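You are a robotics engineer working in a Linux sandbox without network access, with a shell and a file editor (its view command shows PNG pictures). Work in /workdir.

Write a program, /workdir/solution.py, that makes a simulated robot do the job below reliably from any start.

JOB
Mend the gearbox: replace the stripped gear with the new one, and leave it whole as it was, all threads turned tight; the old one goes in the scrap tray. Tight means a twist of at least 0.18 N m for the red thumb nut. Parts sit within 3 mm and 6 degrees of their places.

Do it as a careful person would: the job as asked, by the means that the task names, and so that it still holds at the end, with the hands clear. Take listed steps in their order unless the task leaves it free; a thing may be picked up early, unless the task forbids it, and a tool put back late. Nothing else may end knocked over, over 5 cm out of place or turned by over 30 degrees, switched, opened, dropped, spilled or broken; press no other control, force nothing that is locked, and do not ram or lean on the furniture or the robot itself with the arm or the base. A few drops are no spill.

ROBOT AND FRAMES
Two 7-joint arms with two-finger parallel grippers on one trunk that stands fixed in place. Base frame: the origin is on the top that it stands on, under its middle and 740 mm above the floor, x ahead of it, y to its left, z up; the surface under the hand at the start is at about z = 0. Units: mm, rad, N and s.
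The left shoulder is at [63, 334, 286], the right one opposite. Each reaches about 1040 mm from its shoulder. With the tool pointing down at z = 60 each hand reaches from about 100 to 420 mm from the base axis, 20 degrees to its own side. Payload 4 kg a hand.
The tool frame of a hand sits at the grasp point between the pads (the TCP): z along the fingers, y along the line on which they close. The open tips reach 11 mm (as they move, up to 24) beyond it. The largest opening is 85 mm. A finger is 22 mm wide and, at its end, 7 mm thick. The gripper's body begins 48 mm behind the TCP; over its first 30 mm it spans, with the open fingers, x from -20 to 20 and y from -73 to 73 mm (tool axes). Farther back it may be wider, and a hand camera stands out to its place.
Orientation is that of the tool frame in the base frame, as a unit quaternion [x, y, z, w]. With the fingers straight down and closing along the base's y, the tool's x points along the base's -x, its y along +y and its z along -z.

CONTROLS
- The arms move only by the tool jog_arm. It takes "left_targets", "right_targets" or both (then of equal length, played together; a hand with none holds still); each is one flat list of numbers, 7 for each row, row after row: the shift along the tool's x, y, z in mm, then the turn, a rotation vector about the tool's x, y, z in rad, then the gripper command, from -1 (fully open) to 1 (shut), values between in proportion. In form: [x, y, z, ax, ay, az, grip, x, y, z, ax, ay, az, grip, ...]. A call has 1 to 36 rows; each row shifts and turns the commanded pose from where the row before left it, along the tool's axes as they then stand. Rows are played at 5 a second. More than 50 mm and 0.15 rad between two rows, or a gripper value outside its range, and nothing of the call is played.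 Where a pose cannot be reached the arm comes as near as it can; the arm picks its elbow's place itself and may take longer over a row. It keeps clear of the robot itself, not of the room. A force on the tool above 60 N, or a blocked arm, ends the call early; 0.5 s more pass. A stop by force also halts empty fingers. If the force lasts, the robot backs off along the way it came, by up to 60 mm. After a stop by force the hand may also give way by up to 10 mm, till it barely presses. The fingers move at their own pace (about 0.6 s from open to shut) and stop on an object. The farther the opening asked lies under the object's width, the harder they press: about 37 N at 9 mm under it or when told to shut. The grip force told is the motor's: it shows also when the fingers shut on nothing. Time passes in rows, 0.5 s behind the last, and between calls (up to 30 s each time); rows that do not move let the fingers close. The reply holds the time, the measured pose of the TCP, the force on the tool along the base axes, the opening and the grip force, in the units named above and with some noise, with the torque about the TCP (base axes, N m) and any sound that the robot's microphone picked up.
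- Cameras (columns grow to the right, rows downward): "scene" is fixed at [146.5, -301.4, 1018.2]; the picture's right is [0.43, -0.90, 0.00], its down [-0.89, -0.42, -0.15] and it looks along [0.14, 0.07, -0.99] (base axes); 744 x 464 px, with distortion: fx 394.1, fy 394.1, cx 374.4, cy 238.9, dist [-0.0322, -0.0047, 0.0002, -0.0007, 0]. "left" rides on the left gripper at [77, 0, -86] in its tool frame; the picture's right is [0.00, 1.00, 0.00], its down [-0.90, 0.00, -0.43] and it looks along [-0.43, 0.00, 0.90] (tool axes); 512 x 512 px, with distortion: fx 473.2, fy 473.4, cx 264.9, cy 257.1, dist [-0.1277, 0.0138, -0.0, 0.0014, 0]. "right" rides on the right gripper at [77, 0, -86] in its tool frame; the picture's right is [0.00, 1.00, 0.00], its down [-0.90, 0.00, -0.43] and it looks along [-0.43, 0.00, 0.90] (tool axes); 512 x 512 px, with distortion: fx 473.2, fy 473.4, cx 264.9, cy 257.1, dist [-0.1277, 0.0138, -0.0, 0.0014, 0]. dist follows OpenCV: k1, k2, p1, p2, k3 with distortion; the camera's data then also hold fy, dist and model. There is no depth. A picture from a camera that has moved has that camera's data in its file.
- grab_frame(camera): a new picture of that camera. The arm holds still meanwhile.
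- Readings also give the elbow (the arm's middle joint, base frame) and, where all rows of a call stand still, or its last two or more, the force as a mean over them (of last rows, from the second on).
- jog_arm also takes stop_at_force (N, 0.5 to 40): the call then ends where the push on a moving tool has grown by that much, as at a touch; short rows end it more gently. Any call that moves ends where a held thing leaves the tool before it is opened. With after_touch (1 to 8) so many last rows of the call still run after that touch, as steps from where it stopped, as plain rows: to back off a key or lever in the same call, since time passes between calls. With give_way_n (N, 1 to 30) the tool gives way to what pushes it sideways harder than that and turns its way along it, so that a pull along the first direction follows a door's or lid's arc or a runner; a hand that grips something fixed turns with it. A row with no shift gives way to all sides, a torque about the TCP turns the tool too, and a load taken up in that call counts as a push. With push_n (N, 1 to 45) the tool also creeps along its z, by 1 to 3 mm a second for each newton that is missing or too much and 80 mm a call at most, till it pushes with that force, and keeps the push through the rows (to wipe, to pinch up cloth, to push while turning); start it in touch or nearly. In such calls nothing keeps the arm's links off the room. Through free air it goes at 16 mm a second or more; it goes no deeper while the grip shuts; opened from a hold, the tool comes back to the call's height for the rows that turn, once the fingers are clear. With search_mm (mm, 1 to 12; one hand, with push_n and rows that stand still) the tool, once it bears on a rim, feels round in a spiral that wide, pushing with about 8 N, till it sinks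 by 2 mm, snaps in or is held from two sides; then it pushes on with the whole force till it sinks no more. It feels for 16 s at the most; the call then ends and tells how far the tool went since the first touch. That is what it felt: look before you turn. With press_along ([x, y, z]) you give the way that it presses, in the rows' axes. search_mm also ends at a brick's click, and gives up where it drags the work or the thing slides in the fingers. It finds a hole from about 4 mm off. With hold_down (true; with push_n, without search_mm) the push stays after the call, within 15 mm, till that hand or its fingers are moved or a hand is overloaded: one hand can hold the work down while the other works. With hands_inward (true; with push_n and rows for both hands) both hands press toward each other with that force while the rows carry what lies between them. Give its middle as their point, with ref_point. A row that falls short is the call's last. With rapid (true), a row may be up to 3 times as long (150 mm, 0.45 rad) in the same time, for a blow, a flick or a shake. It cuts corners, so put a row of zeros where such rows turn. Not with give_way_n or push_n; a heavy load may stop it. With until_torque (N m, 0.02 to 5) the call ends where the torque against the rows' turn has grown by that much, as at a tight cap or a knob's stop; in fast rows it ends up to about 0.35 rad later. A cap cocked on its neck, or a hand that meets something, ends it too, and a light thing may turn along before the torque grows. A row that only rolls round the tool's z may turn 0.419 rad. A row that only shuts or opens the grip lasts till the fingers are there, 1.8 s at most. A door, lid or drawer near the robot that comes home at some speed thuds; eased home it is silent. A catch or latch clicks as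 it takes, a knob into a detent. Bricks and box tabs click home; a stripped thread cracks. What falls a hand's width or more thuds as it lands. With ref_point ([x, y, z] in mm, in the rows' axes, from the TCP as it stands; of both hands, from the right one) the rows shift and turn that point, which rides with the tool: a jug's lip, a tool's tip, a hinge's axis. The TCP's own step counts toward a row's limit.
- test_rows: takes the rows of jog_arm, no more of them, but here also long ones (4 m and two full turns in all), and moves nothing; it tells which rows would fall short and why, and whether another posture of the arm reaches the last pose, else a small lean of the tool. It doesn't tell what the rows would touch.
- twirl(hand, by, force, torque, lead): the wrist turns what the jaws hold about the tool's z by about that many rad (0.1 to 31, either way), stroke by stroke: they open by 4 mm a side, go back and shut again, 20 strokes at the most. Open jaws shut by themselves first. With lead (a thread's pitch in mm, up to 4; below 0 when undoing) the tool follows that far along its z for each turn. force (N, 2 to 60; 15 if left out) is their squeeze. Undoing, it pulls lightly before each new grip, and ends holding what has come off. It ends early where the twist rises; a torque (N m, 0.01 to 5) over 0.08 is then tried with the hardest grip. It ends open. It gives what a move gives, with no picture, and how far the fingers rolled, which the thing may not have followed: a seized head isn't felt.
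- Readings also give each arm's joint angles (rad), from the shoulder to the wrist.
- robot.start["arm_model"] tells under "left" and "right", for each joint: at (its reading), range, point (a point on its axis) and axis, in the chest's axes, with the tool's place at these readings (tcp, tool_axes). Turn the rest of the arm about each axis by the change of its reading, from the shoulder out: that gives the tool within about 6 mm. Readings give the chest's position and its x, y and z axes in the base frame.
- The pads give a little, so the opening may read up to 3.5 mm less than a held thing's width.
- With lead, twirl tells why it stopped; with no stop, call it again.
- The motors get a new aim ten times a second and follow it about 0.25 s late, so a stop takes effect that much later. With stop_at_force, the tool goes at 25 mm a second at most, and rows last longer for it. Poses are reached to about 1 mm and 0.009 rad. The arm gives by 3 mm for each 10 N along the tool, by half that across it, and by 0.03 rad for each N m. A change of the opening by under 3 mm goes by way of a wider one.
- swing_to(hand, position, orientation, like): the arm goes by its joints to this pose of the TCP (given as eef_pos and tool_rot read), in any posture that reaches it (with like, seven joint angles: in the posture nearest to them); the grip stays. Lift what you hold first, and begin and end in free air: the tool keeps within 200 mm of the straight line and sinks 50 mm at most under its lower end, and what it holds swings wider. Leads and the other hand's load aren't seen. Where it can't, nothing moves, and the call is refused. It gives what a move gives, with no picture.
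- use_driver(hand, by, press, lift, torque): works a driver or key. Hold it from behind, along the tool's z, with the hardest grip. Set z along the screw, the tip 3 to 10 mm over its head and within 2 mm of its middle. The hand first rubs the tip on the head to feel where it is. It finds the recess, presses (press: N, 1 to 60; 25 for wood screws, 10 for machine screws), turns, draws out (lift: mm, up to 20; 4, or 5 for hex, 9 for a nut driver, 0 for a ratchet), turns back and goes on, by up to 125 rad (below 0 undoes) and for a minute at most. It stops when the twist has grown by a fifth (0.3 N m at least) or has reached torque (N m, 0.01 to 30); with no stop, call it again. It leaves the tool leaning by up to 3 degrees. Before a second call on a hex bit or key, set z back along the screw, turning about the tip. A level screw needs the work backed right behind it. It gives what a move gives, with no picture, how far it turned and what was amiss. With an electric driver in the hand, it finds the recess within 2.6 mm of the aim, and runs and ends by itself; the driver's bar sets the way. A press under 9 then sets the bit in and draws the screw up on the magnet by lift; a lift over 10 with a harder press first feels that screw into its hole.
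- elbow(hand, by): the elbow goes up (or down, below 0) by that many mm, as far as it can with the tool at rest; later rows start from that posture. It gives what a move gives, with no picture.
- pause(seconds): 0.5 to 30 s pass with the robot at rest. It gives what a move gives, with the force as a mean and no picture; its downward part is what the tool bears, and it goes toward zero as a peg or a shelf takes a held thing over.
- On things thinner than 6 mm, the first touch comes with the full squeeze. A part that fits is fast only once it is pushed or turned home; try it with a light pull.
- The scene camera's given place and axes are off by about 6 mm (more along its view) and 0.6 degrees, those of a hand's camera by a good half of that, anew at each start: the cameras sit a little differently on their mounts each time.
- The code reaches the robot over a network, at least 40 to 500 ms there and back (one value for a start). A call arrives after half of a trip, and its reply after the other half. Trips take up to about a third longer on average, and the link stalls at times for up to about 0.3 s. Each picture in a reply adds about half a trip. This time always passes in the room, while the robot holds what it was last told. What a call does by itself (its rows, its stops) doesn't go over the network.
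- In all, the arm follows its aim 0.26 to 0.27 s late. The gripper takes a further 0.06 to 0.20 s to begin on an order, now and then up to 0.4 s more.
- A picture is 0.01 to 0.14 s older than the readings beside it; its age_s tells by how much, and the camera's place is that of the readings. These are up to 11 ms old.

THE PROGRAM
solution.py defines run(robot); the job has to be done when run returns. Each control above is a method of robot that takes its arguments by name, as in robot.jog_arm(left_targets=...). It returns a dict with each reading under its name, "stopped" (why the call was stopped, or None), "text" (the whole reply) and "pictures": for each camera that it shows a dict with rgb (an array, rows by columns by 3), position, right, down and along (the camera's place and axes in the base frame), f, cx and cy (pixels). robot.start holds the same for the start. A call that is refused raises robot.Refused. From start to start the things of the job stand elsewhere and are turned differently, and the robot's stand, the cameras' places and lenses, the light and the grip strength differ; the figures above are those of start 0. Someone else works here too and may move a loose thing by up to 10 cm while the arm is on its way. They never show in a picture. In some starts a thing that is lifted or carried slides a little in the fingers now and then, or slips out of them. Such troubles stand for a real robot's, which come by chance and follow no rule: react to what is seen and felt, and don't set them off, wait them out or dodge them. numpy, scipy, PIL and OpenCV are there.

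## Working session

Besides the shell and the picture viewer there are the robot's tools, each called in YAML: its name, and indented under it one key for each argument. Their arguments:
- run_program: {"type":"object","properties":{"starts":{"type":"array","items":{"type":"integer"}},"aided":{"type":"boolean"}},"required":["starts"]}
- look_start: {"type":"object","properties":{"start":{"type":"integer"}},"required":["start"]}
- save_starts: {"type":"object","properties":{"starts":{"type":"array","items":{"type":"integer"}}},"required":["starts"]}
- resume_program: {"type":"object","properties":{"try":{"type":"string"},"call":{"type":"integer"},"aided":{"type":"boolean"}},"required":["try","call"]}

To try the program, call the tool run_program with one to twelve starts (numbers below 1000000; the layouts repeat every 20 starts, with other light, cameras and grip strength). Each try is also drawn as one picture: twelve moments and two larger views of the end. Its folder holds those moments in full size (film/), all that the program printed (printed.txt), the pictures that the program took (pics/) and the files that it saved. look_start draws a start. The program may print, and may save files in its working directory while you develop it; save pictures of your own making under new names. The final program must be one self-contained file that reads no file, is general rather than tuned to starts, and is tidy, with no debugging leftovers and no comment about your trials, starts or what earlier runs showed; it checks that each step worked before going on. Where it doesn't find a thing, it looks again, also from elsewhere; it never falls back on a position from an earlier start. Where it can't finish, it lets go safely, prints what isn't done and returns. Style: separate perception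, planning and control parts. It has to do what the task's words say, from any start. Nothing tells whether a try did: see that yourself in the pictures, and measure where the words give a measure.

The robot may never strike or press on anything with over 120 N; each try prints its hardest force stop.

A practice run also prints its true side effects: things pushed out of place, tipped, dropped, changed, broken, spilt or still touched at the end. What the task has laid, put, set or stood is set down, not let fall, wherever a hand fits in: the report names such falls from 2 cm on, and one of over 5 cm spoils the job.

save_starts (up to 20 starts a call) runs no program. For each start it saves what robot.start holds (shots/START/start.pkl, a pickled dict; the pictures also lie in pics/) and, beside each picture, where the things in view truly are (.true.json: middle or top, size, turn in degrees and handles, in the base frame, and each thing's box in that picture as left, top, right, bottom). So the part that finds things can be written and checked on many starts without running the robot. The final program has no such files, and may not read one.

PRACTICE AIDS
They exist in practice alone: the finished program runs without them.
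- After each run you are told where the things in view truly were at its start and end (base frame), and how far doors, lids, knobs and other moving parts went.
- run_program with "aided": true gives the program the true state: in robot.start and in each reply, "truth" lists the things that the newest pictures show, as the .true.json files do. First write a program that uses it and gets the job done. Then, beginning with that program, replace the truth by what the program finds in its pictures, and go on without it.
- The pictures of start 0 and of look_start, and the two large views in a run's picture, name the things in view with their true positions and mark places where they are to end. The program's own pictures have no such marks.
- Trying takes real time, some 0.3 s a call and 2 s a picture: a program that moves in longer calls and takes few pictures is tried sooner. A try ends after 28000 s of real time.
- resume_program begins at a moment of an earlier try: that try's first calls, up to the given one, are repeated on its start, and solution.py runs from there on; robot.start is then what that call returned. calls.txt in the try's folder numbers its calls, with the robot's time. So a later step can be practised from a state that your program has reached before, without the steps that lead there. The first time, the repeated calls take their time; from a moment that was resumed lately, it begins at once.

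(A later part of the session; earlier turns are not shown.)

```bash
cd /workdir; sed -n 331,800p src/40_job.py
```

```text
            self.park(hand, hand.hold.lean)
        else:
            self.let_go(hand, "lost", clear[2] + 20)

    def turn_over(self, part):
        """Turns a fallen part towards upright, by picking it up with one lean and setting it down with another."""
        ways = [(hand, side_grips(self.bench, hand.arm, part)) for hand in self.mover.hands]
        for hand, options in sorted((way for way in ways if way[1]), key=lambda way: way[1][0].cost):
            self.mover.make_way(hand, part.pose[:3, 3])
            width = 2 * part.kind.radius
            option = self.mover.try_to_go(hand, options, width + JAW_PLAY)
            if option is not None:
                self.close_on(hand, part, option, width, part.kind.reach + 18)
                self.lift(hand, option.hover)
                return self.park(hand, option.turn_to)
        part.not_at.append(part.pose[:3, 3])
        part.place = "lost"
        raise Retry(f"no hand can take hold of the fallen {part.name}")

    def insert(self, hand):
        """Lines the load up with its shaft or studs, lowers it onto its seat, and coaxes it where it catches."""
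        hold, part = hand.hold, hand.hold.part
        option = self.mover.go(hand, placings(self.bench, hand.arm, hold))
        self.check_hold(hand)
        option = nearest(placings(self.bench, hand.arm, hold), option)
        hand.align(raised(option.hover, -11))
        for attempt in range(4):
            hand.feel_to(at_height(hand.stance, option.stance[2] - 3), 6, step=1.5)
            hand.settle()
            pose = hand.load_pose
            aside, short = np.linalg.norm(pose[:2, 3] - part.seat[:2, 3]), pose[2, 3] - part.seat[2, 3]
            if aside > 6 or short < 1.5 or attempt == 3:
                break
            if attempt == 1 and part.kind is not COVER:
                hand.press([hand.stance] * 2, 8, search_mm=4)
            else:
                hand.press(jiggle(hand.arm, hold, upright(*pose[:3, 3], yaw_of(pose))), 4)
        if aside > 6 or short >= 1.5:
            raise Retry(f"the {part.name} stopped {short:.1f} mm short of its seat")
        self.let_go(hand, "seat", option.hover[2])
        self.scout.sight(hand, part, 3)


class Threader:
    """Undoes and tightens the thumb nuts, in strokes of the wrist."""

    TIGHT, ENOUGH = 0.29, 0.21      # N m: the twist aimed at, and the least that does if the fingers slip

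    def __init__(self, handler):
        self.handler, self.mover, self.bench = handler, handler.mover, handler.bench

    def approach(self, hand, nut, lean):
        """Takes the hand over the stud. Gives that option, and the span of headings that the robot confirms."""
        span = turning_span(self.bench, hand.arm, nut, lean)
        options = [Option(nut_stance(nut, heading, lean, nut.turned), 36) for heading in span.mean() + np.array([0, 0.3, -0.3])]
        option = self.mover.go(hand, options, NUT.grip_width + JAW_PLAY)
        middle, ends = option.stance[3], []
        for end in span:
            for share in (1, 0.85, 0.7, 0.55, 0.4, 0.2, 0):
                headings = [middle, *arc(middle, middle + (end - middle) * share, lean)]
                path = [nut_stance(nut, heading, lean, THREAD) for heading in headings]
                if hand.can_follow(path) and hand.can_follow([raised(stance, option.rise) for stance in path]):
                    break
            ends.append(middle + (end - middle) * (1 if share == 1 else 0.9 * share))
        if ends[1] - ends[0] < 0.5:
            raise Retry("the hand has no room to turn the nut")
        return option, ends

    @staticmethod
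    def regrip(hand, heading):
        nut, lean, gap = hand.hold.part, hand.hold.lean, NUT.grip_width + JAW_PLAY
        back = [nut_stance(nut, step, lean, nut.turned) for step in arc(hand.stance[3], heading, lean)]
        if not hand.play([(hand.stance, gap)] + hand.steps(back, gap) + [(back[-1], 0)]):
            raise Retry(f"the fingers did not get hold of the nut: {hand.stopped}")

    @staticmethod
    def turn(hand, end, **options):
        """Turns the held nut along its thread to this heading."""
        nut, lean, start = hand.hold.part, hand.hold.lean, hand.stance[3]
        hand.move(*[nut_stance(nut, heading, lean, nut.turned + heading - start) for heading in arc(start, end, lean)], **options)
        nut.turned += hand.stance[3] - start

    @staticmethod
    def is_attached(hand):
        """Tries the held nut with a light pull."""
        start = hand.stance
        attached = not hand.feel_to(raised(start, 7), 4, step=1.0)
        if attached:
            hand.move(start)
        return attached

    def unscrew(self, hand, nut):
        nut.turned = (nut.pose[2, 3] - nut.seat[2, 3]) / PITCH * TURN
        option, (low, high) = self.approach(hand, nut, nut_lean(self.bench, hand.arm, nut))
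        self.handler.close_on(hand, nut, option, NUT.grip_width, NUT.height)
        while nut.turned < THREAD - 8 or self.is_attached(hand):
            if nut.turned > 2.5 * THREAD:
                raise Retry("the nut does not come off")
            self.regrip(hand, low)
            self.turn(hand, high)
        self.handler.lift(hand, at_height(hand.stance, option.hover[2]))

    def start_thread(self, hand, low, high):
        """Sets the held nut on its stud and turns it under a light push till a pull shows that it has taken."""
        hold = hand.hold

        def carrying(heading, height):
            return stance_with(hold.pose[:3, 3], (*hold.part.seat[:2, 3], height), heading, hold.lean)

        hand.align(carrying(high, STUD_TOP + 8))
        if hand.feel_to(carrying(high, STUD_TOP - 6), 3, step=0.7):
            raise Retry("the nut did not meet its stud")
        height = hand.load_pose[2, 3] - 1.5
        for _ in range(int(2.5 * TURN / (high - low)) + 1):
            headings = np.linspace(high, low, int((high - low) / 0.135) + 2)
            hand.move(carrying(high, height))
            hand.move(*[carrying(heading, height - (high - heading) / TURN * PITCH) for heading in headings[1:]], until_torque=0.15)
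            hold.part.turned = THREAD - (high - hand.stance[3])
            hand.move(raised(hand.stance, 1.5))
            if self.is_attached(hand):
                return
            hand.move(*[carrying(heading, STUD_TOP + 5) for heading in headings[::-1]])
        raise Retry("the nut did not take the thread")

    def tighten(self, hand, low, high):
        """Turns on in small steps till the twist is high enough. Gives the most that was felt."""
        start, most = min((low + high) / 2 + 0.5, high), 0.0
        self.regrip(hand, start)
        for heading in np.arange(start, max(start - 1.0, low), -0.05)[1:]:
            self.turn(hand, heading)
            most = max(most, hand.twist(hand.hold.part.seat[:3, 3]))
            if most >= self.TIGHT:
                break
        return most

    def screw_on(self, hand):
        nut, lean = hand.hold.part, hand.hold.lean
        nut.turned = 0.0
        option, (low, high) = self.approach(hand, nut, lean)
        hand.move(*[raised(nut_stance(nut, heading, lean), option.rise) for heading in arc(hand.stance[3], high, lean)])
        self.handler.check_hold(hand)
        self.start_thread(hand, low, high)
        twists = [0.0]
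        while twists[-1] < self.TIGHT and sum(twist >= self.ENOUGH for twist in twists) < 2:
            if nut.turned < -THREAD:
                raise Retry("the nut does not get tight")
            if twists[-1] < 0.1:
                self.regrip(hand, high)
                self.turn(hand, low, until_torque=0.12)
            if hand.stopped or twists[-1] >= 0.1 or nut.turned < -TURN:
                twists.append(self.tighten(hand, low, high))
        if nut.turned > 1.5 * TURN:
            raise Retry("the nut got tight before it reached the cover")
        self.handler.let_go(hand, "seat", option.hover[2])


class Job:
    """The order of the work, and what to do next for a part after whatever has happened to it."""

    MOST_SETBACKS = 10

    def __init__(self, robot):
        self.mover = Mover(robot)
        self.hands, self.bench = self.mover.hands, self.mover.bench
        self.scout = Scout(robot, self.mover)
        self.handler = Handler(self.mover, self.scout)
        self.threader = Threader(self.handler)
        self.steps_left = None

    def transfer(self, part, goal):
        """Moves a standing part to its goal; or to the table, for a new grip, if no one grip serves both ends."""
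        bench, main = self.bench, self.hands[0]
        if part.kind is NUT and part.on_axis:
            self.mover.make_way(main, part.pose[:3, 3])
            self.threader.unscrew(main, part)
            return self.handler.park(main, main.hold.lean)
        takers = {hand: leans_for(bench, hand.arm, part, part.pose) for hand in self.hands[:1 if part.on_axis else 2]}
        givers = {hand: leans_at_goal(bench, hand.arm, part, goal) for hand in self.hands[:1 if goal == "seat" else 2]}
        direct = {hand: takers[hand] & givers[hand] for hand in takers if hand in givers}
        hand, leans = next((way for way in chain(direct.items(), takers.items()) if way[1]), (None, None))
        giver = next((giver for giver in givers if givers[giver]), None)
        if hand is None or giver is None:
            part.not_at.append(part.pose[:3, 3])
            part.place = "seat" if part.place == "seat" else "lost"
            raise Retry(f"no hand can bring the {part.name} to the {goal}")
        self.mover.make_way(hand, part.pose[:3, 3], bench.box[:3, 3] if hand is main else part.pose[:3, 3])
        self.handler.pick_up(hand, part, sorted(leans))
        if goal == "table":
            self.handler.park(hand, hand.hold.lean, [] if hand is main else [main.arm])
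        elif not direct.get(hand):
            self.handler.park(hand, hand.hold.lean, [giver.arm],
                              lambda spot: leans_for(bench, giver.arm, part, spot) & givers[giver])
        elif goal == "tray":
            self.handler.scrap(hand)
        elif part.kind is NUT:
            self.threader.screw_on(hand)
        else:
            self.handler.insert(hand)

    def advance(self, part, goal):
        if part.place == "hand":
            self.handler.put_aside(next(hand for hand in self.hands if hand.hold))
        elif part.place == "lost":
            self.scout.find(part)
        elif tilt_of(part.pose) > STANDING:
            self.handler.turn_over(part)
        else:
            self.transfer(part, "table" if part.place == "astray" else goal)

    def bring(self, part, goal):
        part.setbacks = 0
        for _ in range(4 * self.MOST_SETBACKS):
            try:
                self.advance(part, goal)
            except Retry as trouble:
                print(f"Trying again: {trouble}.")
                part.setbacks += 1
            if part.place == goal:
                return
            if part.setbacks > self.MOST_SETBACKS:
                break
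        raise Stuck(f"the {part.name} could not be brought to the {goal}")

    def survey(self):
        for _ in range(3):
            try:
                return self.scout.survey()
            except Retry as trouble:
                print(f"Trying again: {trouble}.")
        raise Stuck("the bench could not be surveyed")

    def mend(self):
        self.survey()
        part = self.bench.part
        nuts = [nut for nut in self.bench.parts if nut.kind is NUT]
        off = nuts + [part(kind) for kind in (COVER, LONG_SLEEVE, SHORT_SLEEVE, ORANGE_GEAR, GREEN_GEAR)]
        on = [part(kind) for kind in (NEW_GEAR, GREEN_GEAR, ORANGE_GEAR, LONG_SLEEVE, SHORT_SLEEVE, COVER)] + nuts
        self.steps_left = [(item, "table") for item in off] + [(part(OLD_GEAR), "tray")] + [(item, "seat") for item in on]
        while self.steps_left:
            self.bring(*self.steps_left[0])
            self.steps_left.pop(0)

    def withdraw(self):
        """Sets down whatever a hand still holds, and takes both hands up and away."""
        for hand in self.hands:
            for _ in range(3):
                with suppress(Retry):
                    if hand.hold:
                        self.handler.put_aside(hand)
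            with suppress(Retry):
                if hand.hold:
                    hand.feel_to(at_height(hand.stance, 0), 3, step=2.0)
                    self.handler.let_go(hand, "lost", hand.stance[2] + 80)
                self.mover.rest(hand)

    def report(self):
        if self.steps_left is None:
            print("Not done: the gearbox was left untouched.")
        elif self.steps_left:
            print("Not done: " + ", ".join(f"{part.name} to the {goal}" for part, goal in self.steps_left) + ".")
        else:
            print("Done: the new gear is in, the nuts are tight, and the stripped gear is in the scrap tray.")


def run(robot):
    job = Job(robot)
    try:
        job.mend()
    except Exception as trouble:
        print(f"Giving up: {trouble!r}.")
    job.withdraw()
    job.report()
```

```bash
cd /workdir; cat src/11_fit.py src/13_search.py
```

```text
class Outline:
    """Edges of a part in its own frame, as short arcs: points and outward normals, each arcs x 5 x 3.
    Arcs with the same ring number belong to one edge, which blur may show a little wider or narrower."""

    ALONG = np.linspace(0.1, 0.9, 5)

    def __init__(self, points, normals, rings):
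        self.points, self.normals, self.rings = points, normals, rings

    @classmethod
    def circle(cls, radius, z, arcs=12, middle=(0, 0)):
        angles = (np.arange(arcs)[:, None] + cls.ALONG) * TURN / arcs
        normals = np.dstack([direction(angles), np.zeros_like(angles)])
        return cls(radius * normals + [*middle, z], normals, np.zeros(arcs, int))

    @classmethod
    def lines(cls, starts, ends, z):
        """Straight arcs between points given as complex numbers; the part lies on their left."""
        points = starts[:, None] + (ends - starts)[:, None] * cls.ALONG
        normals = (-1j * (ends - starts) / np.abs(ends - starts))[:, None] + 0 * points
        return cls(np.dstack([points.real, points.imag, np.full(points.shape, z)]),
                   np.dstack([normals.real, normals.imag, np.zeros(points.shape)]), np.zeros(len(starts), int))

    @classmethod
    def flanks(cls, teeth, phase, root, tip, z):
        """The flanks of teeth; root and tip are radius + 1j * half the tooth's width there."""
        turns = np.exp(1j * TURN * (np.arange(teeth) + phase) / teeth)
        return cls.lines(np.outer([np.conj(root), tip], turns).ravel(), np.outer([np.conj(tip), root], turns).ravel(), z)

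    def __add__(self, other):
        return Outline(np.vstack([self.points, other.points]), np.vstack([self.normals, other.normals]),
                       np.append(self.rings, other.rings + self.rings.max(initial=-1) + 1))

    def __getitem__(self, chosen):
        return Outline(self.points[chosen], self.normals[chosen], self.rings[chosen])

    def __len__(self):
        return len(self.rings)

    def shown(self, view, pose, solids=()):
        """The arcs that are in the picture and not behind the fingers or the solids."""
        points = carried(pose, self.points)
        seen = (view.inside(view.project(points), 4) & ~view.at(view.mask("fingers"), points)).all(axis=1)
        rays = view.eye - points[:, 2]
        rays = points[:, 2] + np.geomspace(2, 70, 16)[:, None, None] * rays / np.linalg.norm(rays, axis=1, keepdims=True)
        for solid in solids:
            seen &= solid.distance(rays).min(axis=0) > 0
        return self[seen]

    def pixels(self, view, pose):
        """Where the points show, their normals in the picture, and the pixels to the mm along those."""
        points, normals = carried(pose, self.points), self.normals @ pose[:3, :3].T
        pixels = view.project(points)
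        along = view.project(points + 0.1 * np.cross(pose[:3, 2], normals)) - pixels
        across = np.stack([-along[..., 1], along[..., 0]], axis=-1)
        across /= np.linalg.norm(across, axis=-1, keepdims=True) + 1e-9
        scale = 10 * np.sum((view.project(points + 0.1 * normals) - pixels) * across, axis=-1)
        return pixels, across * np.sign(scale)[..., None], np.abs(scale)


def outlines_of(kind):
    """The edges that tell where a part stands, and those that only tell how it is turned."""
    circle, (radius, _, top) = Outline.circle, kind.tiers[-1]
    if kind is NUT:
        return circle(3.2, top) + circle(4.75, top), None
    if kind is COVER:
        corners = np.array([-1 - 1j, 1 - 1j, 1 + 1j, -1 + 1j, -1 - 1j])
        corners = corners.real * PLATE[0] / 2 - KNOB + 1j * corners.imag * PLATE[1] / 2
        sides = [np.linspace(start, end, int(abs(end - start) / 12))[1:-1] for start, end in zip(corners, corners[1:])]
        sheet = [Outline.lines(side[:-1], side[1:], PLATE[2]) for side in sides]
        return circle(10.6, top - 0.9, 16) + circle(10.6, 11.5, 16) + circle(8, 5.4), sum(sheet[1:], sheet[0])
    if not kind.teeth:
        return circle(7.3, top) + circle(5.1, top) + circle(7.4, 0), None
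    wheel = Outline.flanks(kind.teeth, 0.5, kind.radius - 4 + 2.15j, kind.radius - 0.4 + 0.9j, kind.tiers[0][2])
    if not kind.pinion:
        return wheel + circle(6.2, top), None
    return wheel + circle(4.3, top), Outline.flanks(PINION_TEETH, 0, 9.8 + 1.25j, 12.5 + 0.3j, top)


def edge_contrast(view, pixels, normals):
    """How strongly the colour steps across each arc, for any number of sets of arcs."""
    flat = pixels.reshape(-1, pixels.shape[-3] * 5, 2).astype(np.float32)
    slopes = [cv2.remap(slope, flat[..., 0], flat[..., 1], cv2.INTER_LINEAR).reshape(*pixels.shape[:-1], 3)
              for slope in view.slopes()]
    return np.linalg.norm((slopes[0] * normals[..., :1] + slopes[1] * normals[..., 1:]).mean(axis=-2), axis=-1)


def search_outline(view, outline, pose, reach, turns=(0,), strong=0.15):
    """The pose, shifted by up to reach and turned by one of the turns, at which the outline lies best on edges."""
    step = max(0.5, 1 / view.scale_at(pose[:3, 3]))
    span = step * np.arange(-(reach // step), reach // step + 1)
    shifts = np.stack(np.meshgrid(span, span), axis=-1).reshape(-1, 2)
    shifts = shifts[np.linalg.norm(shifts, axis=1) <= reach] @ pose[:3, :2].T
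    best, most = pose, -1
    for turn in turns:
        turned = pose @ upright(0, 0, 0, turn)
        points, normals = carried(turned, outline.points), outline.pixels(view, turned)[1]
        for some in np.array_split(shifts, len(shifts) // 200 + 1):
            scores = np.tanh(edge_contrast(view, view.project(points + some[:, None, None]), normals) / strong).sum(axis=1)
            if scores.max() > most:
                best, most = rigid(some[np.argmax(scores)]) @ turned, scores.max()
    return best


def fit_outline(view, outline, pose, faint=0.02):
    """Shifts and turns the pose a little, so that the outline lies on the view's edges.
    Gives that pose and, for each arc, whether it then does."""
    spreads, widenings = np.array([2, 2, 0.05]), np.full(outline.rings.max() + 1, 0.2)
    values = np.zeros(3 + len(widenings))

    def pose_at(values):
        return pose @ upright(values[0], values[1], 0, values[2])

    for window in (3.0, 2.0, 1.5):
        pixels, normals, scale = outline.pixels(view, pose_at(values))
        scale = scale.mean(axis=1)
        offsets = np.linspace(-window, window, 25)[:, None] + values[3:][outline.rings] * scale
        contrast = edge_contrast(view, pixels + offsets[..., None, None] * normals, normals)
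        peaks = (contrast[1:-1] > contrast[:-2]) & (contrast[1:-1] >= contrast[2:]) & (contrast[1:-1] > faint)
        appeal = peaks * contrast[1:-1] * np.hanning(31)[4:-4, None]
        seen, found = offsets[np.argmax(appeal, axis=0) + 1, np.arange(len(outline))], peaks.any(axis=0)

        def errors(values):
            moved = view.project(carried(pose_at(values), outline.points)) - pixels
            misses = np.sum(moved * normals, axis=-1).mean(axis=1) + values[3:][outline.rings] * scale - seen
            return np.concatenate([misses * found, 0.3 * values[:3] / spreads, 0.8 * values[3:] / widenings])

        fit = least_squares(errors, values, loss="cauchy", f_scale=0.6, max_nfev=15, x_scale=[*spreads, *widenings])
        values = fit.x
    return pose_at(values), found & (np.abs(fit.fun[:len(outline)]) < 0.8)


def measure(view, kind, pose, reach, solids=(), swing=0.15, least=0.62):
    """The pose of a standing part within reach of the given pose, or None if less than the least share of its
    edges shows. The solids may hide some. A gear may be turned any way, a cover by up to swing."""
    body, detail = outlines_of(kind)

    def shown(outline, pose):
        return outline.shown(view, pose, [*solids, *kind.solids(pose)[:len(kind.tiers)]])

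    def fitted(outline, pose, **options):
        arcs = shown(outline, pose)
        pose, on_edge = fit_outline(view, arcs, pose, **options) if len(arcs) > 5 else (None, [0])
        return pose if np.mean(on_edge) >= least else None

    arcs = shown(body, pose)
    if len(arcs) < 6:
        return None
    turns = np.arange(-4, 5) * TURN / 9 / kind.teeth if kind.teeth else (0,)
    found = fitted(body, search_outline(view, arcs, pose, reach, turns))
    if found is None:
        return None
    pose = found if kind.teeth else pose @ upright(*(np.linalg.inv(pose) @ found)[:2, 3])
    if kind.pinion:
        count = kind.teeth // np.gcd(kind.teeth, PINION_TEETH)
        return search_outline(view, detail, pose, 0, (np.arange(count) - count // 2) * TURN / kind.teeth)
    if kind is COVER and swing:
        turned = search_outline(view, detail, pose, 0, np.arange(-swing, swing, 0.008), strong=0.04)
        turned = search_outline(view, detail, turned, 1.5, np.arange(-0.04, 0.041, 0.004), strong=0.04)
        turned = fitted(detail, turned, faint=0.006)
        return None if turned is None else pose @ upright(0, 0, 0, yaw_of(turned) - yaw_of(pose))
    return pose


def recognise(view, kind, pose, reach, solids=(), swing=0.15):
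    """As measure, but the part's widest face must also show its colour; steel has none of its own."""
    pose = measure(view, kind, pose, reach, solids, swing)
    if pose is None or kind is LONG_SLEEVE:
        return pose
    face = Outline.circle(0.75 * kind.radius + 0.6, max(kind.tiers)[2], 24)
    face = face.shown(view, pose, [*solids, *kind.solids(pose)[:len(kind.tiers)]])
    return pose if len(face) and view.at(view.mask(kind.colour), carried(pose, face.points)).mean() > 0.5 else None


def patches(view, kind, solids):
    """The patches that have a part's colour and size and that the solids don't account for.
    Gives each as its pixels, with the point where the part's middle would be if it lay on the table."""
    alike = [solid for solid in solids if solid.colour == kind.colour]
    for outline in view.blobs(kind.colour, besides=alike):
        middle, radius = cv2.minEnclosingCircle(view.on_plane(outline, kind.height / 2)[:, :2].astype(np.float32))
        if 0.5 * kind.radius < radius < 1.5 * kind.reach + 3:
            yield outline, np.array([*middle, kind.height / 2])


def sightings(view, kind, solids):
    """Points where the view may show a part of this kind, among bare table and known things.
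    Gives each with the share of its surroundings that is bare table."""
    known = view.mask("table") | view.drawn(*(solid.corners() for solid in solids))
    round_about = Outline.circle(kind.reach + 8, 0).points
    return [(point, view.at(view.mask("table"), point + round_about).mean())
            for _, point in patches(view, kind, solids) if view.at(known, point + round_about).mean() > 0.6]


def agreed(views, kind, pose, reach, solids, swing=0.15):
    """The most poses of a standing part, one from each view, that agree; none unless two do."""
    poses = [recognise(view, kind, pose, reach, solids, swing) for view in views]
    poses = [pose for pose in poses if pose is not None]
    limit = 1.5 if all(view.camera.calibrated for view in views) else 12
    groups = [[other for other in poses if np.linalg.norm((other - pose)[:3, 3]) < limit] for pose in poses]
    return max((group for group in groups if len(group) > 1), key=len, default=[])


def find_on_axis(views, part, solids):
    """The pose of a part that stands, at any height, on its own shaft or studs; or None."""
    heights = np.arange(part.seat[2, 3], STUD_TOP + 4 if part.kind in (NUT, COVER) else SHAFT_TOP + 2, 1.5)
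    groups = [agreed(views, part.kind, upright(*part.seat[:2, 3], z, yaw_of(part.seat)), 2, solids) for z in heights]
    groups = [group for group in groups if group]
    if not groups:
        return None
    return min(groups, key=lambda group: np.std(group, axis=0)[:2, 3].sum() - len(group))[0]


def fit_silhouettes(views, kind, point, solids):
    """The pose, in any attitude, of a part near the point, from the convex hulls of its patches; or None."""
    ways, rims = direction(np.arange(24) * TURN / 24).T, kind.rims(24) - kind.height / 2 * UP
    seen = []
    for view in views:
        near = [(np.linalg.norm(middle - point), outline) for outline, middle in patches(view, kind, solids)]
        distance, outline = min(near, key=lambda item: item[0], default=(np.inf, None))
        if distance < 45 + kind.reach:
            seen.append((view, (outline @ ways).max(axis=0) + 0.5))
    if len(seen) < 2:
        return None

    def pose_at(values, attitude):
        return rigid(values[:3]) @ attitude @ rigid(rotvec=(*values[3:] / 20, 0))

    def errors(values, attitude):
        points = carried(pose_at(values, attitude), rims)
        spare = np.concatenate([((view.project(points) @ ways).max(axis=0) - hull) / view.scale_at(values[:3])
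                                for view, hull in seen])
        lowest = points[:, 2].min()
        return np.append(spare * np.where(spare > 0, 0.7, 1), [3 * min(lowest, 0), 4 * np.tanh(lowest / 2)])

    attitudes = [rigid(), rigid(rotvec=(np.pi, 0, 0))]
    attitudes += [upright(0, 0, 0, yaw) @ rigid(rotvec=(0, np.pi / 2, 0)) for yaw in np.arange(6) * TURN / 6]
    fits = [(least_squares(errors, [*point, 0, 0], loss="soft_l1", f_scale=0.5, max_nfev=30, args=(start,)), start)
            for start in attitudes[:1 if kind is COVER else None]]
    fit, attitude = min(fits, key=lambda item: item[0].cost)
    pose = pose_at(fit.x, attitude)
    if kind.reversible and tilt_of(pose) > np.pi / 2:
        pose = pose @ rigid(rotvec=(np.pi, 0, 0))
    return pose @ upright(0, 0, -kind.height / 2) if np.median(np.abs(fit.fun)) < 1.0 else None


def locate(views, kind, point, solids):
    """The pose of a part near the point, however it lies; or None if the views show none."""
    rough = fit_silhouettes(views, kind, point, solids)
    if rough is not None and kind is NUT and tilt_of(rough) > np.pi / 3:
        return rough
    x, y, z = (point if rough is None else kind.middle(rough)) - kind.height / 2 * UP
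    for height in (0, z) if z > 4 else (0,):
        poses = agreed(views, kind, upright(x, y, height), 14 if rough is None else 8, solids, swing=np.pi)
        if poses:
            return upright(*np.mean(poses, axis=0)[:2, 3], height, yaw_of(poses[0]))
    if rough is not None and (kind is COVER or tilt_of(rough) < STANDING):
        return upright(x, y, max(z, 0.5))
    return rough


def shows_tray(view, tray):
    """Whether the view bears out that the tray still stands at this pose."""
    edge = np.array([point for t in np.linspace(-1, 1, 9) for point in ((t, -1), (t, 1), (-1, t), (1, t))])
    half = np.array(TRAY[:2]) / 2
    inner, outer = (carried(tray, np.column_stack([edge * (half + grown), np.full(len(edge), z)]))
                    for grown, z in ((-10, TRAY[2]), (28, TRAY[2])))
    amiss = view.at(view.mask("table"), inner).sum() + view.at(view.mask("yellow"), outer).sum()
    return amiss < 3 and view.at(view.mask("yellow"), inner).sum() > 3
```

```bash
cd /workdir; cat src/12_survey.py; for f in dev/fake.py dev/inject.py dev/watch.py dev/logging_wrap.py dev/mk.sh; do echo "=== $f"; cat $f; done
```

```text
def pose_through(model, seen):
    """The upright pose that brings the model's points nearest to the seen ones."""
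    model, seen = (np.asarray(points)[:, 0] + 1j * np.asarray(points)[:, 1] for points in (model, seen))
    yaw = np.angle(np.vdot(model - model.mean(), seen - seen.mean()))
    origin = seen.mean() - model.mean() * np.exp(1j * yaw)
    return upright(origin.real, origin.imag, 0, yaw)


def footprints(view, colour, z, least=12):
    """The patches of a colour, laid on the plane at height z: middle, sides and yaw of the box round each."""
    for outline in view.blobs(colour, least):
        if view.inside(outline, 2).all():
            middle, sides, degrees = cv2.minAreaRect(view.on_plane(outline, z)[:, :2].astype(np.float32))
            turn = TURN / 4 * (sides[1] > sides[0])
            yield np.array(middle), sorted(sides, reverse=True), np.radians(degrees) + turn


def find_gearbox(views):
    """The gearbox's rough pose, from red patches that stand as its three nuts do; or None."""
    spots = np.array([middle for view in views for middle, sides, _ in footprints(view, "red", NUT_TOPS[0, 2] - 4)
                      if sides[1] > 17 and sides[0] < 48]).reshape(-1, 2)
    best, most = None, 0
    span = np.linalg.norm(STUDS[2] - STUDS[0])
    for first, second in permutations(spots, 2):
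        if abs(np.linalg.norm(first - second) - span) > 14:
            continue
        pose = pose_through(STUDS[[0, 2]], [first, second])
        near = np.linalg.norm(carried(pose, NUT_TOPS)[:, None, :2] - spots, axis=2) < 15
        if near.any(axis=1).all() and near.sum() > most:
            studs, found = np.nonzero(near)
            best, most = pose_through(STUDS[studs], spots[found]), near.sum()
    return best


def find_tray(views):
    """The tray's pose, from the pictures that show all of its rim; or None."""
    found = [(middle, yaw, view.scale_at((*middle, 0))) for view in views
             for middle, sides, yaw in footprints(view, "yellow", TRAY[2], 300)
             if abs(sides[0] - TRAY[0]) < 16 and abs(sides[1] - TRAY[1]) < 16]
    if not found:
        return None
    middle, yaw, _ = max(found, key=lambda sighting: sighting[2])
    return upright(*middle, 0, yaw)


def nut_top(view, seat, reach):
    """The pixel of the middle of the top of a nut that stands within reach of the seat; or None."""
    if len(Outline.circle(10, NUT.height).shown(view, seat)) < 12:
        return None
    pose = recognise(view, NUT, seat, reach)
    return None if pose is None else view.project(carried(pose, (0, 0, NUT.height)))


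def calibrate(camera, views, box, box_is_exact):
    """Finds how the camera sits on its mount, and the gearbox's exact pose, from views of the nuts.
    Gives that pose, or None if the views don't settle it."""
    trust = np.full(4, 10.0) if box_is_exact else np.array([0, 0, 2.0, 0])
    expected = np.array([*box[:3, 3], yaw_of(box) * 100])
    for reach in (14, 2):
        seen = [(view, i, nut_top(view, box @ upright(*stud, NUT_SEAT), reach))
                for view in views for i, stud in enumerate(STUDS)]
        seen = [(view, i, pixel) for view, i, pixel in seen if pixel is not None]
        if len(seen) < (6 if box_is_exact else 10) or len({i for _, i, _ in seen}) < 3:
            break

        def errors(p):
            mount, tops = rigid(p[:3], p[3:6] / 500), carried(upright(*p[6:9], p[9] / 100), NUT_TOPS)
            misses = [view.project(tops[i], view.given @ mount) - pixel for view, i, pixel in seen]
            return np.concatenate([*misses, p[:6] / 10, (p[6:] - expected) * trust])

        fit = least_squares(errors, [*np.zeros(6), *expected], loss="soft_l1", f_scale=0.5)
        camera.mount, box = rigid(fit.x[:3], fit.x[3:6] / 500), upright(*fit.x[6:9], fit.x[9] / 100)
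    else:
        camera.calibrated = np.median(np.abs(fit.fun[:2 * len(seen)])) < 0.8
    if not camera.calibrated:
        camera.mount = np.eye(4)
    return box if camera.calibrated else None


class TableMap:
    """How high things may stand: whatever a picture shows bare table behind is empty, and so is all above it."""

    CELL, TOP = 8.0, 288.0
    CORNER, SHAPE = np.array([-280.0, -1120.0]), (145, 280)

    def __init__(self):
        self.cells = self.CORNER + self.CELL * np.moveaxis(np.indices(self.SHAPE), 0, -1)
        self.height = np.full(self.SHAPE, self.TOP)
        self._known = {}

    def carve(self, view):
        doubt = 5 if view.camera.calibrated else 13
        bare = cv2.erode(view.mask("table").astype(np.uint8), cv2.getStructuringElement(cv2.MORPH_ELLIPSE, (doubt, doubt)))
        for z in np.arange(0, self.TOP, 2 * self.CELL):
            open_question = self.height > z
            cells = self.cells[open_question]
            empty = view.at(bare, np.column_stack([cells, np.full(len(cells), z)]))
            if empty.any():
                self.height[open_question] = np.where(empty, z, self.height[open_question])
                self._known = {}

    def leave_out(self, solid, margin):
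        """Forgets a thing that is modelled by itself."""
        self.height[solid.flat_distance(self.cells) < margin] = 0
        self._known = {}

    def _cells_to(self, height):
        """For each cell, how many cells away the nearest thing is that may be higher than this."""
        if height not in self._known:
            self._known[height] = distance_transform_edt(np.pad(self.height <= height, 1))[1:-1, 1:-1].astype(np.float32)
        return self._known[height]

    def _sample(self, grid, points):
        index = (points - np.append(self.CORNER, 0)[:points.shape[-1]]) / self.CELL
        return map_coordinates(grid, np.moveaxis(index, -1, 0), order=1, mode="nearest")

    def room_around(self, points, height):
        """How far points of the table are from the nearest thing that may be higher than this."""
        return (self._sample(self._cells_to(height), points[..., :2]) - 0.5) * self.CELL

    def to_wall(self, points):
        """How far points are from the table's edges ahead of the robot, where a wall may stand."""
        if "wall" not in self._known:
            bare = cv2.morphologyEx((self.height == 0).astype(np.uint8), cv2.MORPH_OPEN, np.ones((7, 7), np.uint8))
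            _, labels, stats, _ = cv2.connectedComponentsWithStats(bare, connectivity=4)
            table = self.cells[labels == 1 + np.argmax(stats[1:, cv2.CC_STAT_AREA])]
            ways = direction(np.radians(cv2.minAreaRect(table.astype(np.float32))[2]) + np.arange(4) * TURN / 4)
            ways = ways[ways[:, 0] > 0.5].T
            self._known["wall"] = ((table @ ways).max(axis=0) - self.cells @ ways).min(axis=-1)
        return self._sample(self._known["wall"], points[..., :2])

    def distance(self, points):
        """How far points of the room are from the nearest thing."""
        if "space" not in self._known:
            layers = np.arange(self.TOP / self.CELL + 15, dtype=np.float32)
            space = np.full((*self.SHAPE, len(layers)), np.inf, np.float32)
            for top in np.unique(self.height[self.height > 0]):
                over = np.maximum(layers + 1 - int(top / self.CELL), 0)
                np.minimum(space, np.hypot(self._cells_to(top - 1)[..., None], over), out=space)
            self._known["space"] = space
        return (self._sample(self._known["space"], points) - 0.5) * self.CELL
=== dev/fake.py
import S; from S import *; from load import load,ALL,sheet
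import sys,time,pickle,traceback,os
class Fake:
    class Refused(Exception): pass
    def __init__(s,start):
        s.start=start; s.t=0; s.pose={k:rigid(start[k+'_eef_pos'],Rotation.from_quat(start[k+'_tool_rot']).as_rotvec()) for k in ('left','right')}
        s.w={'left':85.,'right':85.}; s.job=None; s.trail=[]; s.turn=0; s.last=None; s.mz=0; s.calls=0; s.on={}
    def rep(s,stopped=None,fz=0):
        r=dict(stopped=stopped,text='',t=s.t); s.calls+=1
        for h in s.job.hands:
            k=h.side; P=s.pose[k]; st=np.array([*P[:3,3],bearing(P[:2,1])+TURN/4,np.arctan2(P[2,0],-P[2,2])]); wr=h.arm.wrist(st); al=wr-h.arm.shoulder
            up=np.cross(al,np.cross(UP,al)); roll=wrap(st[3]-h.arm.azimuth(st))
            r.update({k+'_eef_pos':P[:3,3].copy(),k+'_tool_rot':Rotation.from_matrix(P[:3,:3]).as_quat(),k+'_moment':[0,0,s.mz],k+'_ft_force':[0,0,0],k+'_gripper_width':s.w[k],k+'_joint angles':[0]*6+[roll*h.arm.roll_sign],k+'_elbow':h.arm.shoulder+al/2+200*up/np.linalg.norm(up)})
        return r
    def pause(s,seconds): s.t+=.8; return s.rep()
    def jog_arm(s,left_targets=None,right_targets=None,stop_at_force=None,until_torque=None,**k):
        side='left' if left_targets else 'right'; rows=np.reshape(left_targets or right_targets,(-1,7)); h=[h for h in s.job.hands if h.side==side][0]
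        assert len(rows)<=36; s.t+=.8; load=h.hold and h.hold.part
        for r in rows:
            if np.linalg.norm(r[:3])>50 or (np.linalg.norm(r[3:6])>.15 and (np.abs(r[[0,1,3,4]]).max()>0 or abs(r[5])>.419)): print('REFUSED',r); raise s.Refused(str(r))
        for r in rows:
            P0=s.pose[side]; P=P0@rigid(r[:3],r[3:6]); s.t+=max(.2,np.linalg.norm(r[:3])/25 if stop_at_force else 0)
            w=(1-r[6])/2*85; near=min((p for p in s.job.bench.parts if p.pose is not None),key=lambda p:np.linalg.norm(carried(p.pose,(0,0,p.kind.grip_height))-carried(P,(0,0,24))),default=Part(NUT,None))
            s.w[side]=max(w,h.hold.width if h.hold else near.kind.grip_width if near.pose is None or tilt_of(near.pose)<STANDING else 2*near.kind.radius)
            if load:
                L=P@h.hold.pose; onseat=np.linalg.norm(L[:2,3]-load.seat[:2,3])<2; T=s.job.bench.tray; low=carried(L,load.kind.rims(12))[:,2].min()
                if stop_at_force and P[2,3]<P0[2,3]:
                    floor=(79 if load.kind is NUT else load.seat[2,3]) if onseat else 4 if np.linalg.norm(L[:2,3]-T[:2,3])<40 else 0
                    if low<floor:
                        P[2,3]+=floor-low; s.pose[side]=P
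                        if onseat: s.on[load]=35
                        return s.rep("row's line")
                if load.kind is NUT and r[6]==1 and onseat and low<81:
                    s.on[load]=s.on.get(load,0)-r[5]; s.mz=np.clip(-s.on[load]*.7,0,.33); s.on[load]=max(s.on[load],-.5)
                    if until_torque and s.mz>.12: s.pose[side]=P; return s.rep('torque')
                    if stop_at_force and P[2,3]>P0[2,3] and s.on[load]<34.6: return s.rep("row's line")
            s.pose[side]=P; s.trail.append(P[:3,3].copy())
        return s.rep()
    def test_rows(s,left_targets=None,right_targets=None):
        assert len(left_targets or right_targets)<=36*7,len(left_targets or right_targets)/7
        s.calls+=1; return dict(text='every row is in reach')
    def elbow(s,**k): return s.rep()
def make(n):
    d=load(n); F=Fake(d['start']); J=F.job=Job(F); B=J.bench; H={h.side:h for h in J.hands}; C=J.scout
    cams={'scene':C.scene_camera,**{k:h.camera for k,h in H.items()}}
    vs=[View(p['pic'],cams[p['cam']],p['tool'],p['width']) for p in d['pics']]; vs[12:12]=[View(d['start']['pictures']['scene'],cams['scene'])]
    sc=iter(vs[12:14]); C.scene=lambda:C.noted(next(sc))
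    def pano(h):
        r=vs[:6] if h.side=='left' else vs[6:12]
        for v in r: B.map.carve(v)
        az,rad=h.arm.as_polar(h.stance)[:2]; h.move(h.arm.polar(az,np.clip(rad,330,420),HIGH)); return r
    C.panorama=pano; cnt={'left':0,'right':0}
    for h in J.hands:
        def look(h=h):
            cnt[h.side]+=1; own=[v for v in vs[14:] if v.camera is h.camera] or [v for v in vs if v.camera is h.camera]; return own[cnt[h.side]%len(own)]
        h.look=look
    g=d['truth']['new gear']
    def fng(views):
        gear=B.part(NEW_GEAR); c=list(C.clues(gear,views)); pass
        gear.pose,gear.place=upright(*g['centre'][:2],0,np.radians(g['yaw'])),'table'; C.close_views(gear.pose[:3,3]); B.map.leave_out(Solid(gear.pose,0,28),20)
    C.find_new_gear=fng; C.sight=lambda *a:None; J.handler.see_hold=lambda h:h.hold.pose; S.shows_tray=lambda *a:True
    return F,J,d
def dry(n):
    F,J,d=make(n); B=J.bench; A=J.handler
    marks=[]; lg=A.let_go; co=A.close_on; log=[]
    def let_go(h,place,z): p=h.hold.part; log.append('^%d>%s/%.2f'%(max(q[2] for q in F.trail[F.mark:]),place[:2],h.stance[4])); lg(h,place,z); marks.append(p.kind.solids(p.pose))
    def close_on(h,p,o,*a): co(h,p,o,*a); F.mark=len(F.trail); log.append('|%s %s'%(p.kind.name[:3],h.side[0]))
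    A.let_go,A.close_on=let_go,close_on; t0=time.time()
    try: J.mend(); J.withdraw()
    except Exception: print(traceback.format_exc()[-600:])
    print(n,J.hands[0].side,'sim %.0f calls %d cpu %.0f'%(F.t,F.calls,time.time()-t0),' '.join(log).replace('/0.00',''),flush=True)
    k=5; im=cv2.resize(cv2.applyColorMap((B.map.height/288*255).astype(np.uint8),cv2.COLORMAP_BONE),None,fx=k,fy=k,interpolation=0)
    X=np.moveaxis(np.indices(im.shape[:2]),0,-1)/k*8+B.map.CORNER-4
    for sol in B.solids()+sum(marks,[]): im[np.abs(sol.flat_distance(X))<1.5]=(255,200,0)
    im[np.abs(B.map.to_wall(X))<2]=(255,0,0)
    tr=((np.array(F.trail)[:,1::-1]-B.map.CORNER[::-1]+4)/8*k).astype(np.int32)
    for a,b in zip(tr,tr[1:]):
        if np.linalg.norm(a-b)<40: cv2.line(im,tuple(a.tolist()),tuple(b.tolist()),(0,200,0),1)
    return im[::-1,::-1][50:,100:-100]
if __name__=='__main__':
    ims=[dry(int(n)) for n in sys.argv[2:]]; sheet(ims,2,0.7,sys.argv[1])
=== dev/inject.py

_travel=Hand.travel; RNG={}; DROPS={}
P_DROP=lambda kind: 0.22 if kind is NUT else 0.25 if kind is COVER else 0.45
def travel(self,route,opening=None):
    if 'r' not in RNG: RNG['r']=np.random.default_rng(int(self.robot.start['pictures']['scene']['rgb'].sum()))
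    rng=RNG['r']; h=self.hold
    if h is None or 'turn_over' in STATE['tag'] or 'put_aside' in STATE['tag'] or DROPS.get((id(h.part),len(STATE['job'].steps_left))) or rng.random()>P_DROP(h.part.kind): return _travel(self,route,opening)
    DROPS[id(h.part),len(STATE['job'].steps_left)]=1
    steps=self.steps(route[:1])+self.steps([*route[:-1],route[-2],route[-1]],start=route[0]); k=int(rng.integers(0,len(steps)))
    self.play(steps[:k]+[(s,h.width+9) for s,_ in steps[k:k+2]])
    say('INJECT',h.part.name,'row',k,'of',len(steps),'at',self.pose[:3,3],'in box',carried(np.linalg.inv(STATE['job'].bench.box),self.pose[:3,3]))
    self.set_opening(0)
Hand.travel=travel
_find=Scout.find
def find(self,part):
    try: _find(self,part)
    finally: say('      find result',tr(part.kind,part.pose[:3,3]),'mine',part.kind.middle(part.pose),'t%.0f'%np.degrees(tilt_of(part.pose)))
Scout.find=find
=== dev/watch.py

NAMES={NUT:'red thumb nut',COVER:'clear gearbox cover',LONG_SLEEVE:'long sleeve',SHORT_SLEEVE:'short sleeve',ORANGE_GEAR:'orange output gear',GREEN_GEAR:'green gear',NEW_GEAR:'new gear',OLD_GEAR:'stripped gear'}
def tr(kind,near):
    c=[t for t in STATE['truth'] if t['name']==NAMES[kind] and 'centre' in t]
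    if not c: return ''
    t=min(c,key=lambda t:np.linalg.norm(np.array(t['centre'])-near)); return 'TRUE %s y%s t%s'%(t['centre'],t['yaw'],t['tilt'])
_sight=Scout.sight
def sight(self,hand,part,reach):
    before=part.pose
    try: _sight(self,hand,part,reach)
    finally: say('      seen' if part.pose is not before else '      UNSEEN',part.name,part.place,'d',(part.pose-before)[:2,3],brief(part.pose),tr(part.kind,part.pose[:3,3]))
Scout.sight=sight
_see=Handler.see_hold
def see_hold(hand):
    r=_see(hand); ch=None if r is None else np.linalg.inv(hand.hold.pose)@r
    say('      hold',hand.hold.part.name,'w',hand.width,'UNSEEN' if r is None else 'd %s dyaw %.2f'%((r-hand.hold.pose)[:2,3],np.degrees(yaw_of(ch))),brief(hand.load_pose),tr(hand.hold.part.kind,hand.load_pose[:3,3])); return r
Handler.see_hold=staticmethod(see_hold)
_twist=Hand.twist; TW=[]
def twist(self,point):
    r=_twist(self,point); TW.append('%.2f(%s)'%(r,tr(NUT,point+[0,0,9]).split(' y')[-1].split('.')[0])); return r
Hand.twist=twist
_tighten=Threader.tighten
def tighten(self,*a):
    TW.clear()
    try: return _tighten(self,*a)
    finally: say('      twists',*TW,'turned %.1f'%a[0].hold.part.turned)
Threader.tighten=tighten
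trace(Scout,'survey','measure_gearbox','find_new_gear','find','find_tray_again','close_views')
trace(Handler,'pick_up','park','scrap','put_aside','turn_over','insert')
trace(Threader,'unscrew','screw_on','tighten','start_thread','approach')
trace(Hand,'press')
trace(Job,'bring')
trace(None,'locate','find_on_axis','fit_silhouettes','shows_tray')
_run,_init=run,Job.__init__
def init(self,robot): _init(self,robot); STATE['job']=self
Job.__init__=init
_mend=Job.mend
def mend(self):
    try: _mend(self)
    except Exception: say(traceback.format_exc()); raise
Job.mend=mend
def run(robot):
    _run(Spy(robot)); J=STATE['job']
    say('main',J.hands[0].side,'calibrated',[h.camera.calibrated for h in J.hands],'real',time.time()-STATE['real'])
=== dev/logging_wrap.py


# ---- development only: logging
import pickle, time, traceback, functools
np.set_printoptions(precision=1, suppress=True, linewidth=220)
LOG=open('log.txt','w'); PICS=open('pics.pk','wb'); STATE=dict(t=0,calls=0,truth=[],tag='',job=None,real=time.time(),n=0)
def say(*a): print('%6.1f #%d'%(STATE['t'],STATE['calls']),*a,file=LOG,flush=True)
class Spy:
    def __init__(s,r): s.r=r; s.start=r.start; s.Refused=r.Refused
    def __getattr__(s,name):
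        f=getattr(s.r,name)
        def call(**k):
            STATE['calls']+=1
            rep=f(**k); STATE['t']=rep.get('t',STATE['t']); STATE['truth']=rep.get('truth',[])
            if name=='grab_frame':
                p=dict(rep['pictures'][k['camera']]); p['rgb']=cv2.imencode('.png',p['rgb'])[1]; J=STATE['job']
                h=[h for h in J.hands if h.side==k['camera']]; h=h[0] if h else None
                pickle.dump(dict(n=STATE['n'],tag=STATE['tag'],cam=k['camera'],pic=p,truth=STATE['truth'],t=STATE['t'],tool=h and h.pose,width=h and h.width,mount=h and h.camera.mount,on_tool=h and h.camera.on_tool,box=J.bench.box,
                    load=h and h.hold and h.hold.part.name,held=h and h.hold and h.hold.pose,tray=J.bench.tray,parts=[(q.kind.name,q.place,q.pose) for q in J.bench.parts]),PICS); PICS.flush(); STATE['n']+=1
            elif name=='test_rows':
                if 'every row' not in rep['text']: say('   test_rows:',rep['text'][:150])
            elif rep.get('stopped') or 'sound' in rep['text'] or 'short' in rep['text'] or 'leant' in rep['text']:
                side='left' if 'left_targets' in k or k.get('hand')=='left' else 'right'
                say('   reply',np.array(rep[side+'_eef_pos']),'F',np.array(rep[side+'_ft_force']),'w',rep[side+'_gripper_width'],' | '.join(l for l in rep['text'].split('\n') if not l.startswith(('left_','right_','chest','t:','left joints','right joints'))).split('; the commanded')[0].replace('the force on the tool changed by as much as was asked','touch')[:230])
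            return rep
        return call
def brief(x):
    if isinstance(x,Hand): return x.side
    if isinstance(x,Part): return x.kind.name+'<%s %s>'%(x.place,'' if x.pose is None else brief(x.pose))
    if isinstance(x,np.ndarray) and x.shape in ((3,),(5,)): return str(x)
    if isinstance(x,Kind): return x.name
    if isinstance(x,Option): return 'opt%s h%.2f l%.2f c%.1f'%(x.stance[:3],x.stance[3],x.stance[4],x.cost)
    if isinstance(x,np.ndarray) and x.shape==(4,4): return 'pose%s y%.1f t%.1f'%(x[:3,3],np.degrees(yaw_of(x)),np.degrees(tilt_of(x)))
    if isinstance(x,(float,np.floating)): return '%.2f'%x
    if isinstance(x,(str,int,bool,np.bool_,type(None))): return str(x)
    if isinstance(x,(list,tuple)) and len(x)<4: return '['+','.join(brief(y) for y in x)+']'
    return '.'
def trace(cls,*names):
    for name in names:
        def wrapd(f,name):
            @functools.wraps(f)
            def g(*a,**k):
                old=STATE['tag']; STATE['tag']=old+'/'+name+''.join(':'+x.kind.name for x in a if isinstance(x,Part))
                try: r=f(*a,**k)
                except Exception as e: say('  '*old.count('/')+name,*[b for b in map(brief,a) if b!='.'],'RAISED',repr(e)[:150]); raise
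                finally: STATE['tag']=old
                say('  '*old.count('/')+name,*[b for b in map(brief,a) if b!='.'],'->',brief(r)); return r
            return g
        if cls is None: globals()[name]=wrapd(globals()[name],name)
        else:
            g=wrapd(getattr(cls,name),name); setattr(cls,name,staticmethod(g) if isinstance(cls.__dict__[name],staticmethod) else g)
=== dev/mk.sh
#!/bin/bash
cd /workdir; cat src/*.py dev/logging_wrap.py "$@" > solution.py; python3 -c "import ast;ast.parse(open('solution.py').read())" && wc -l solution.py
```

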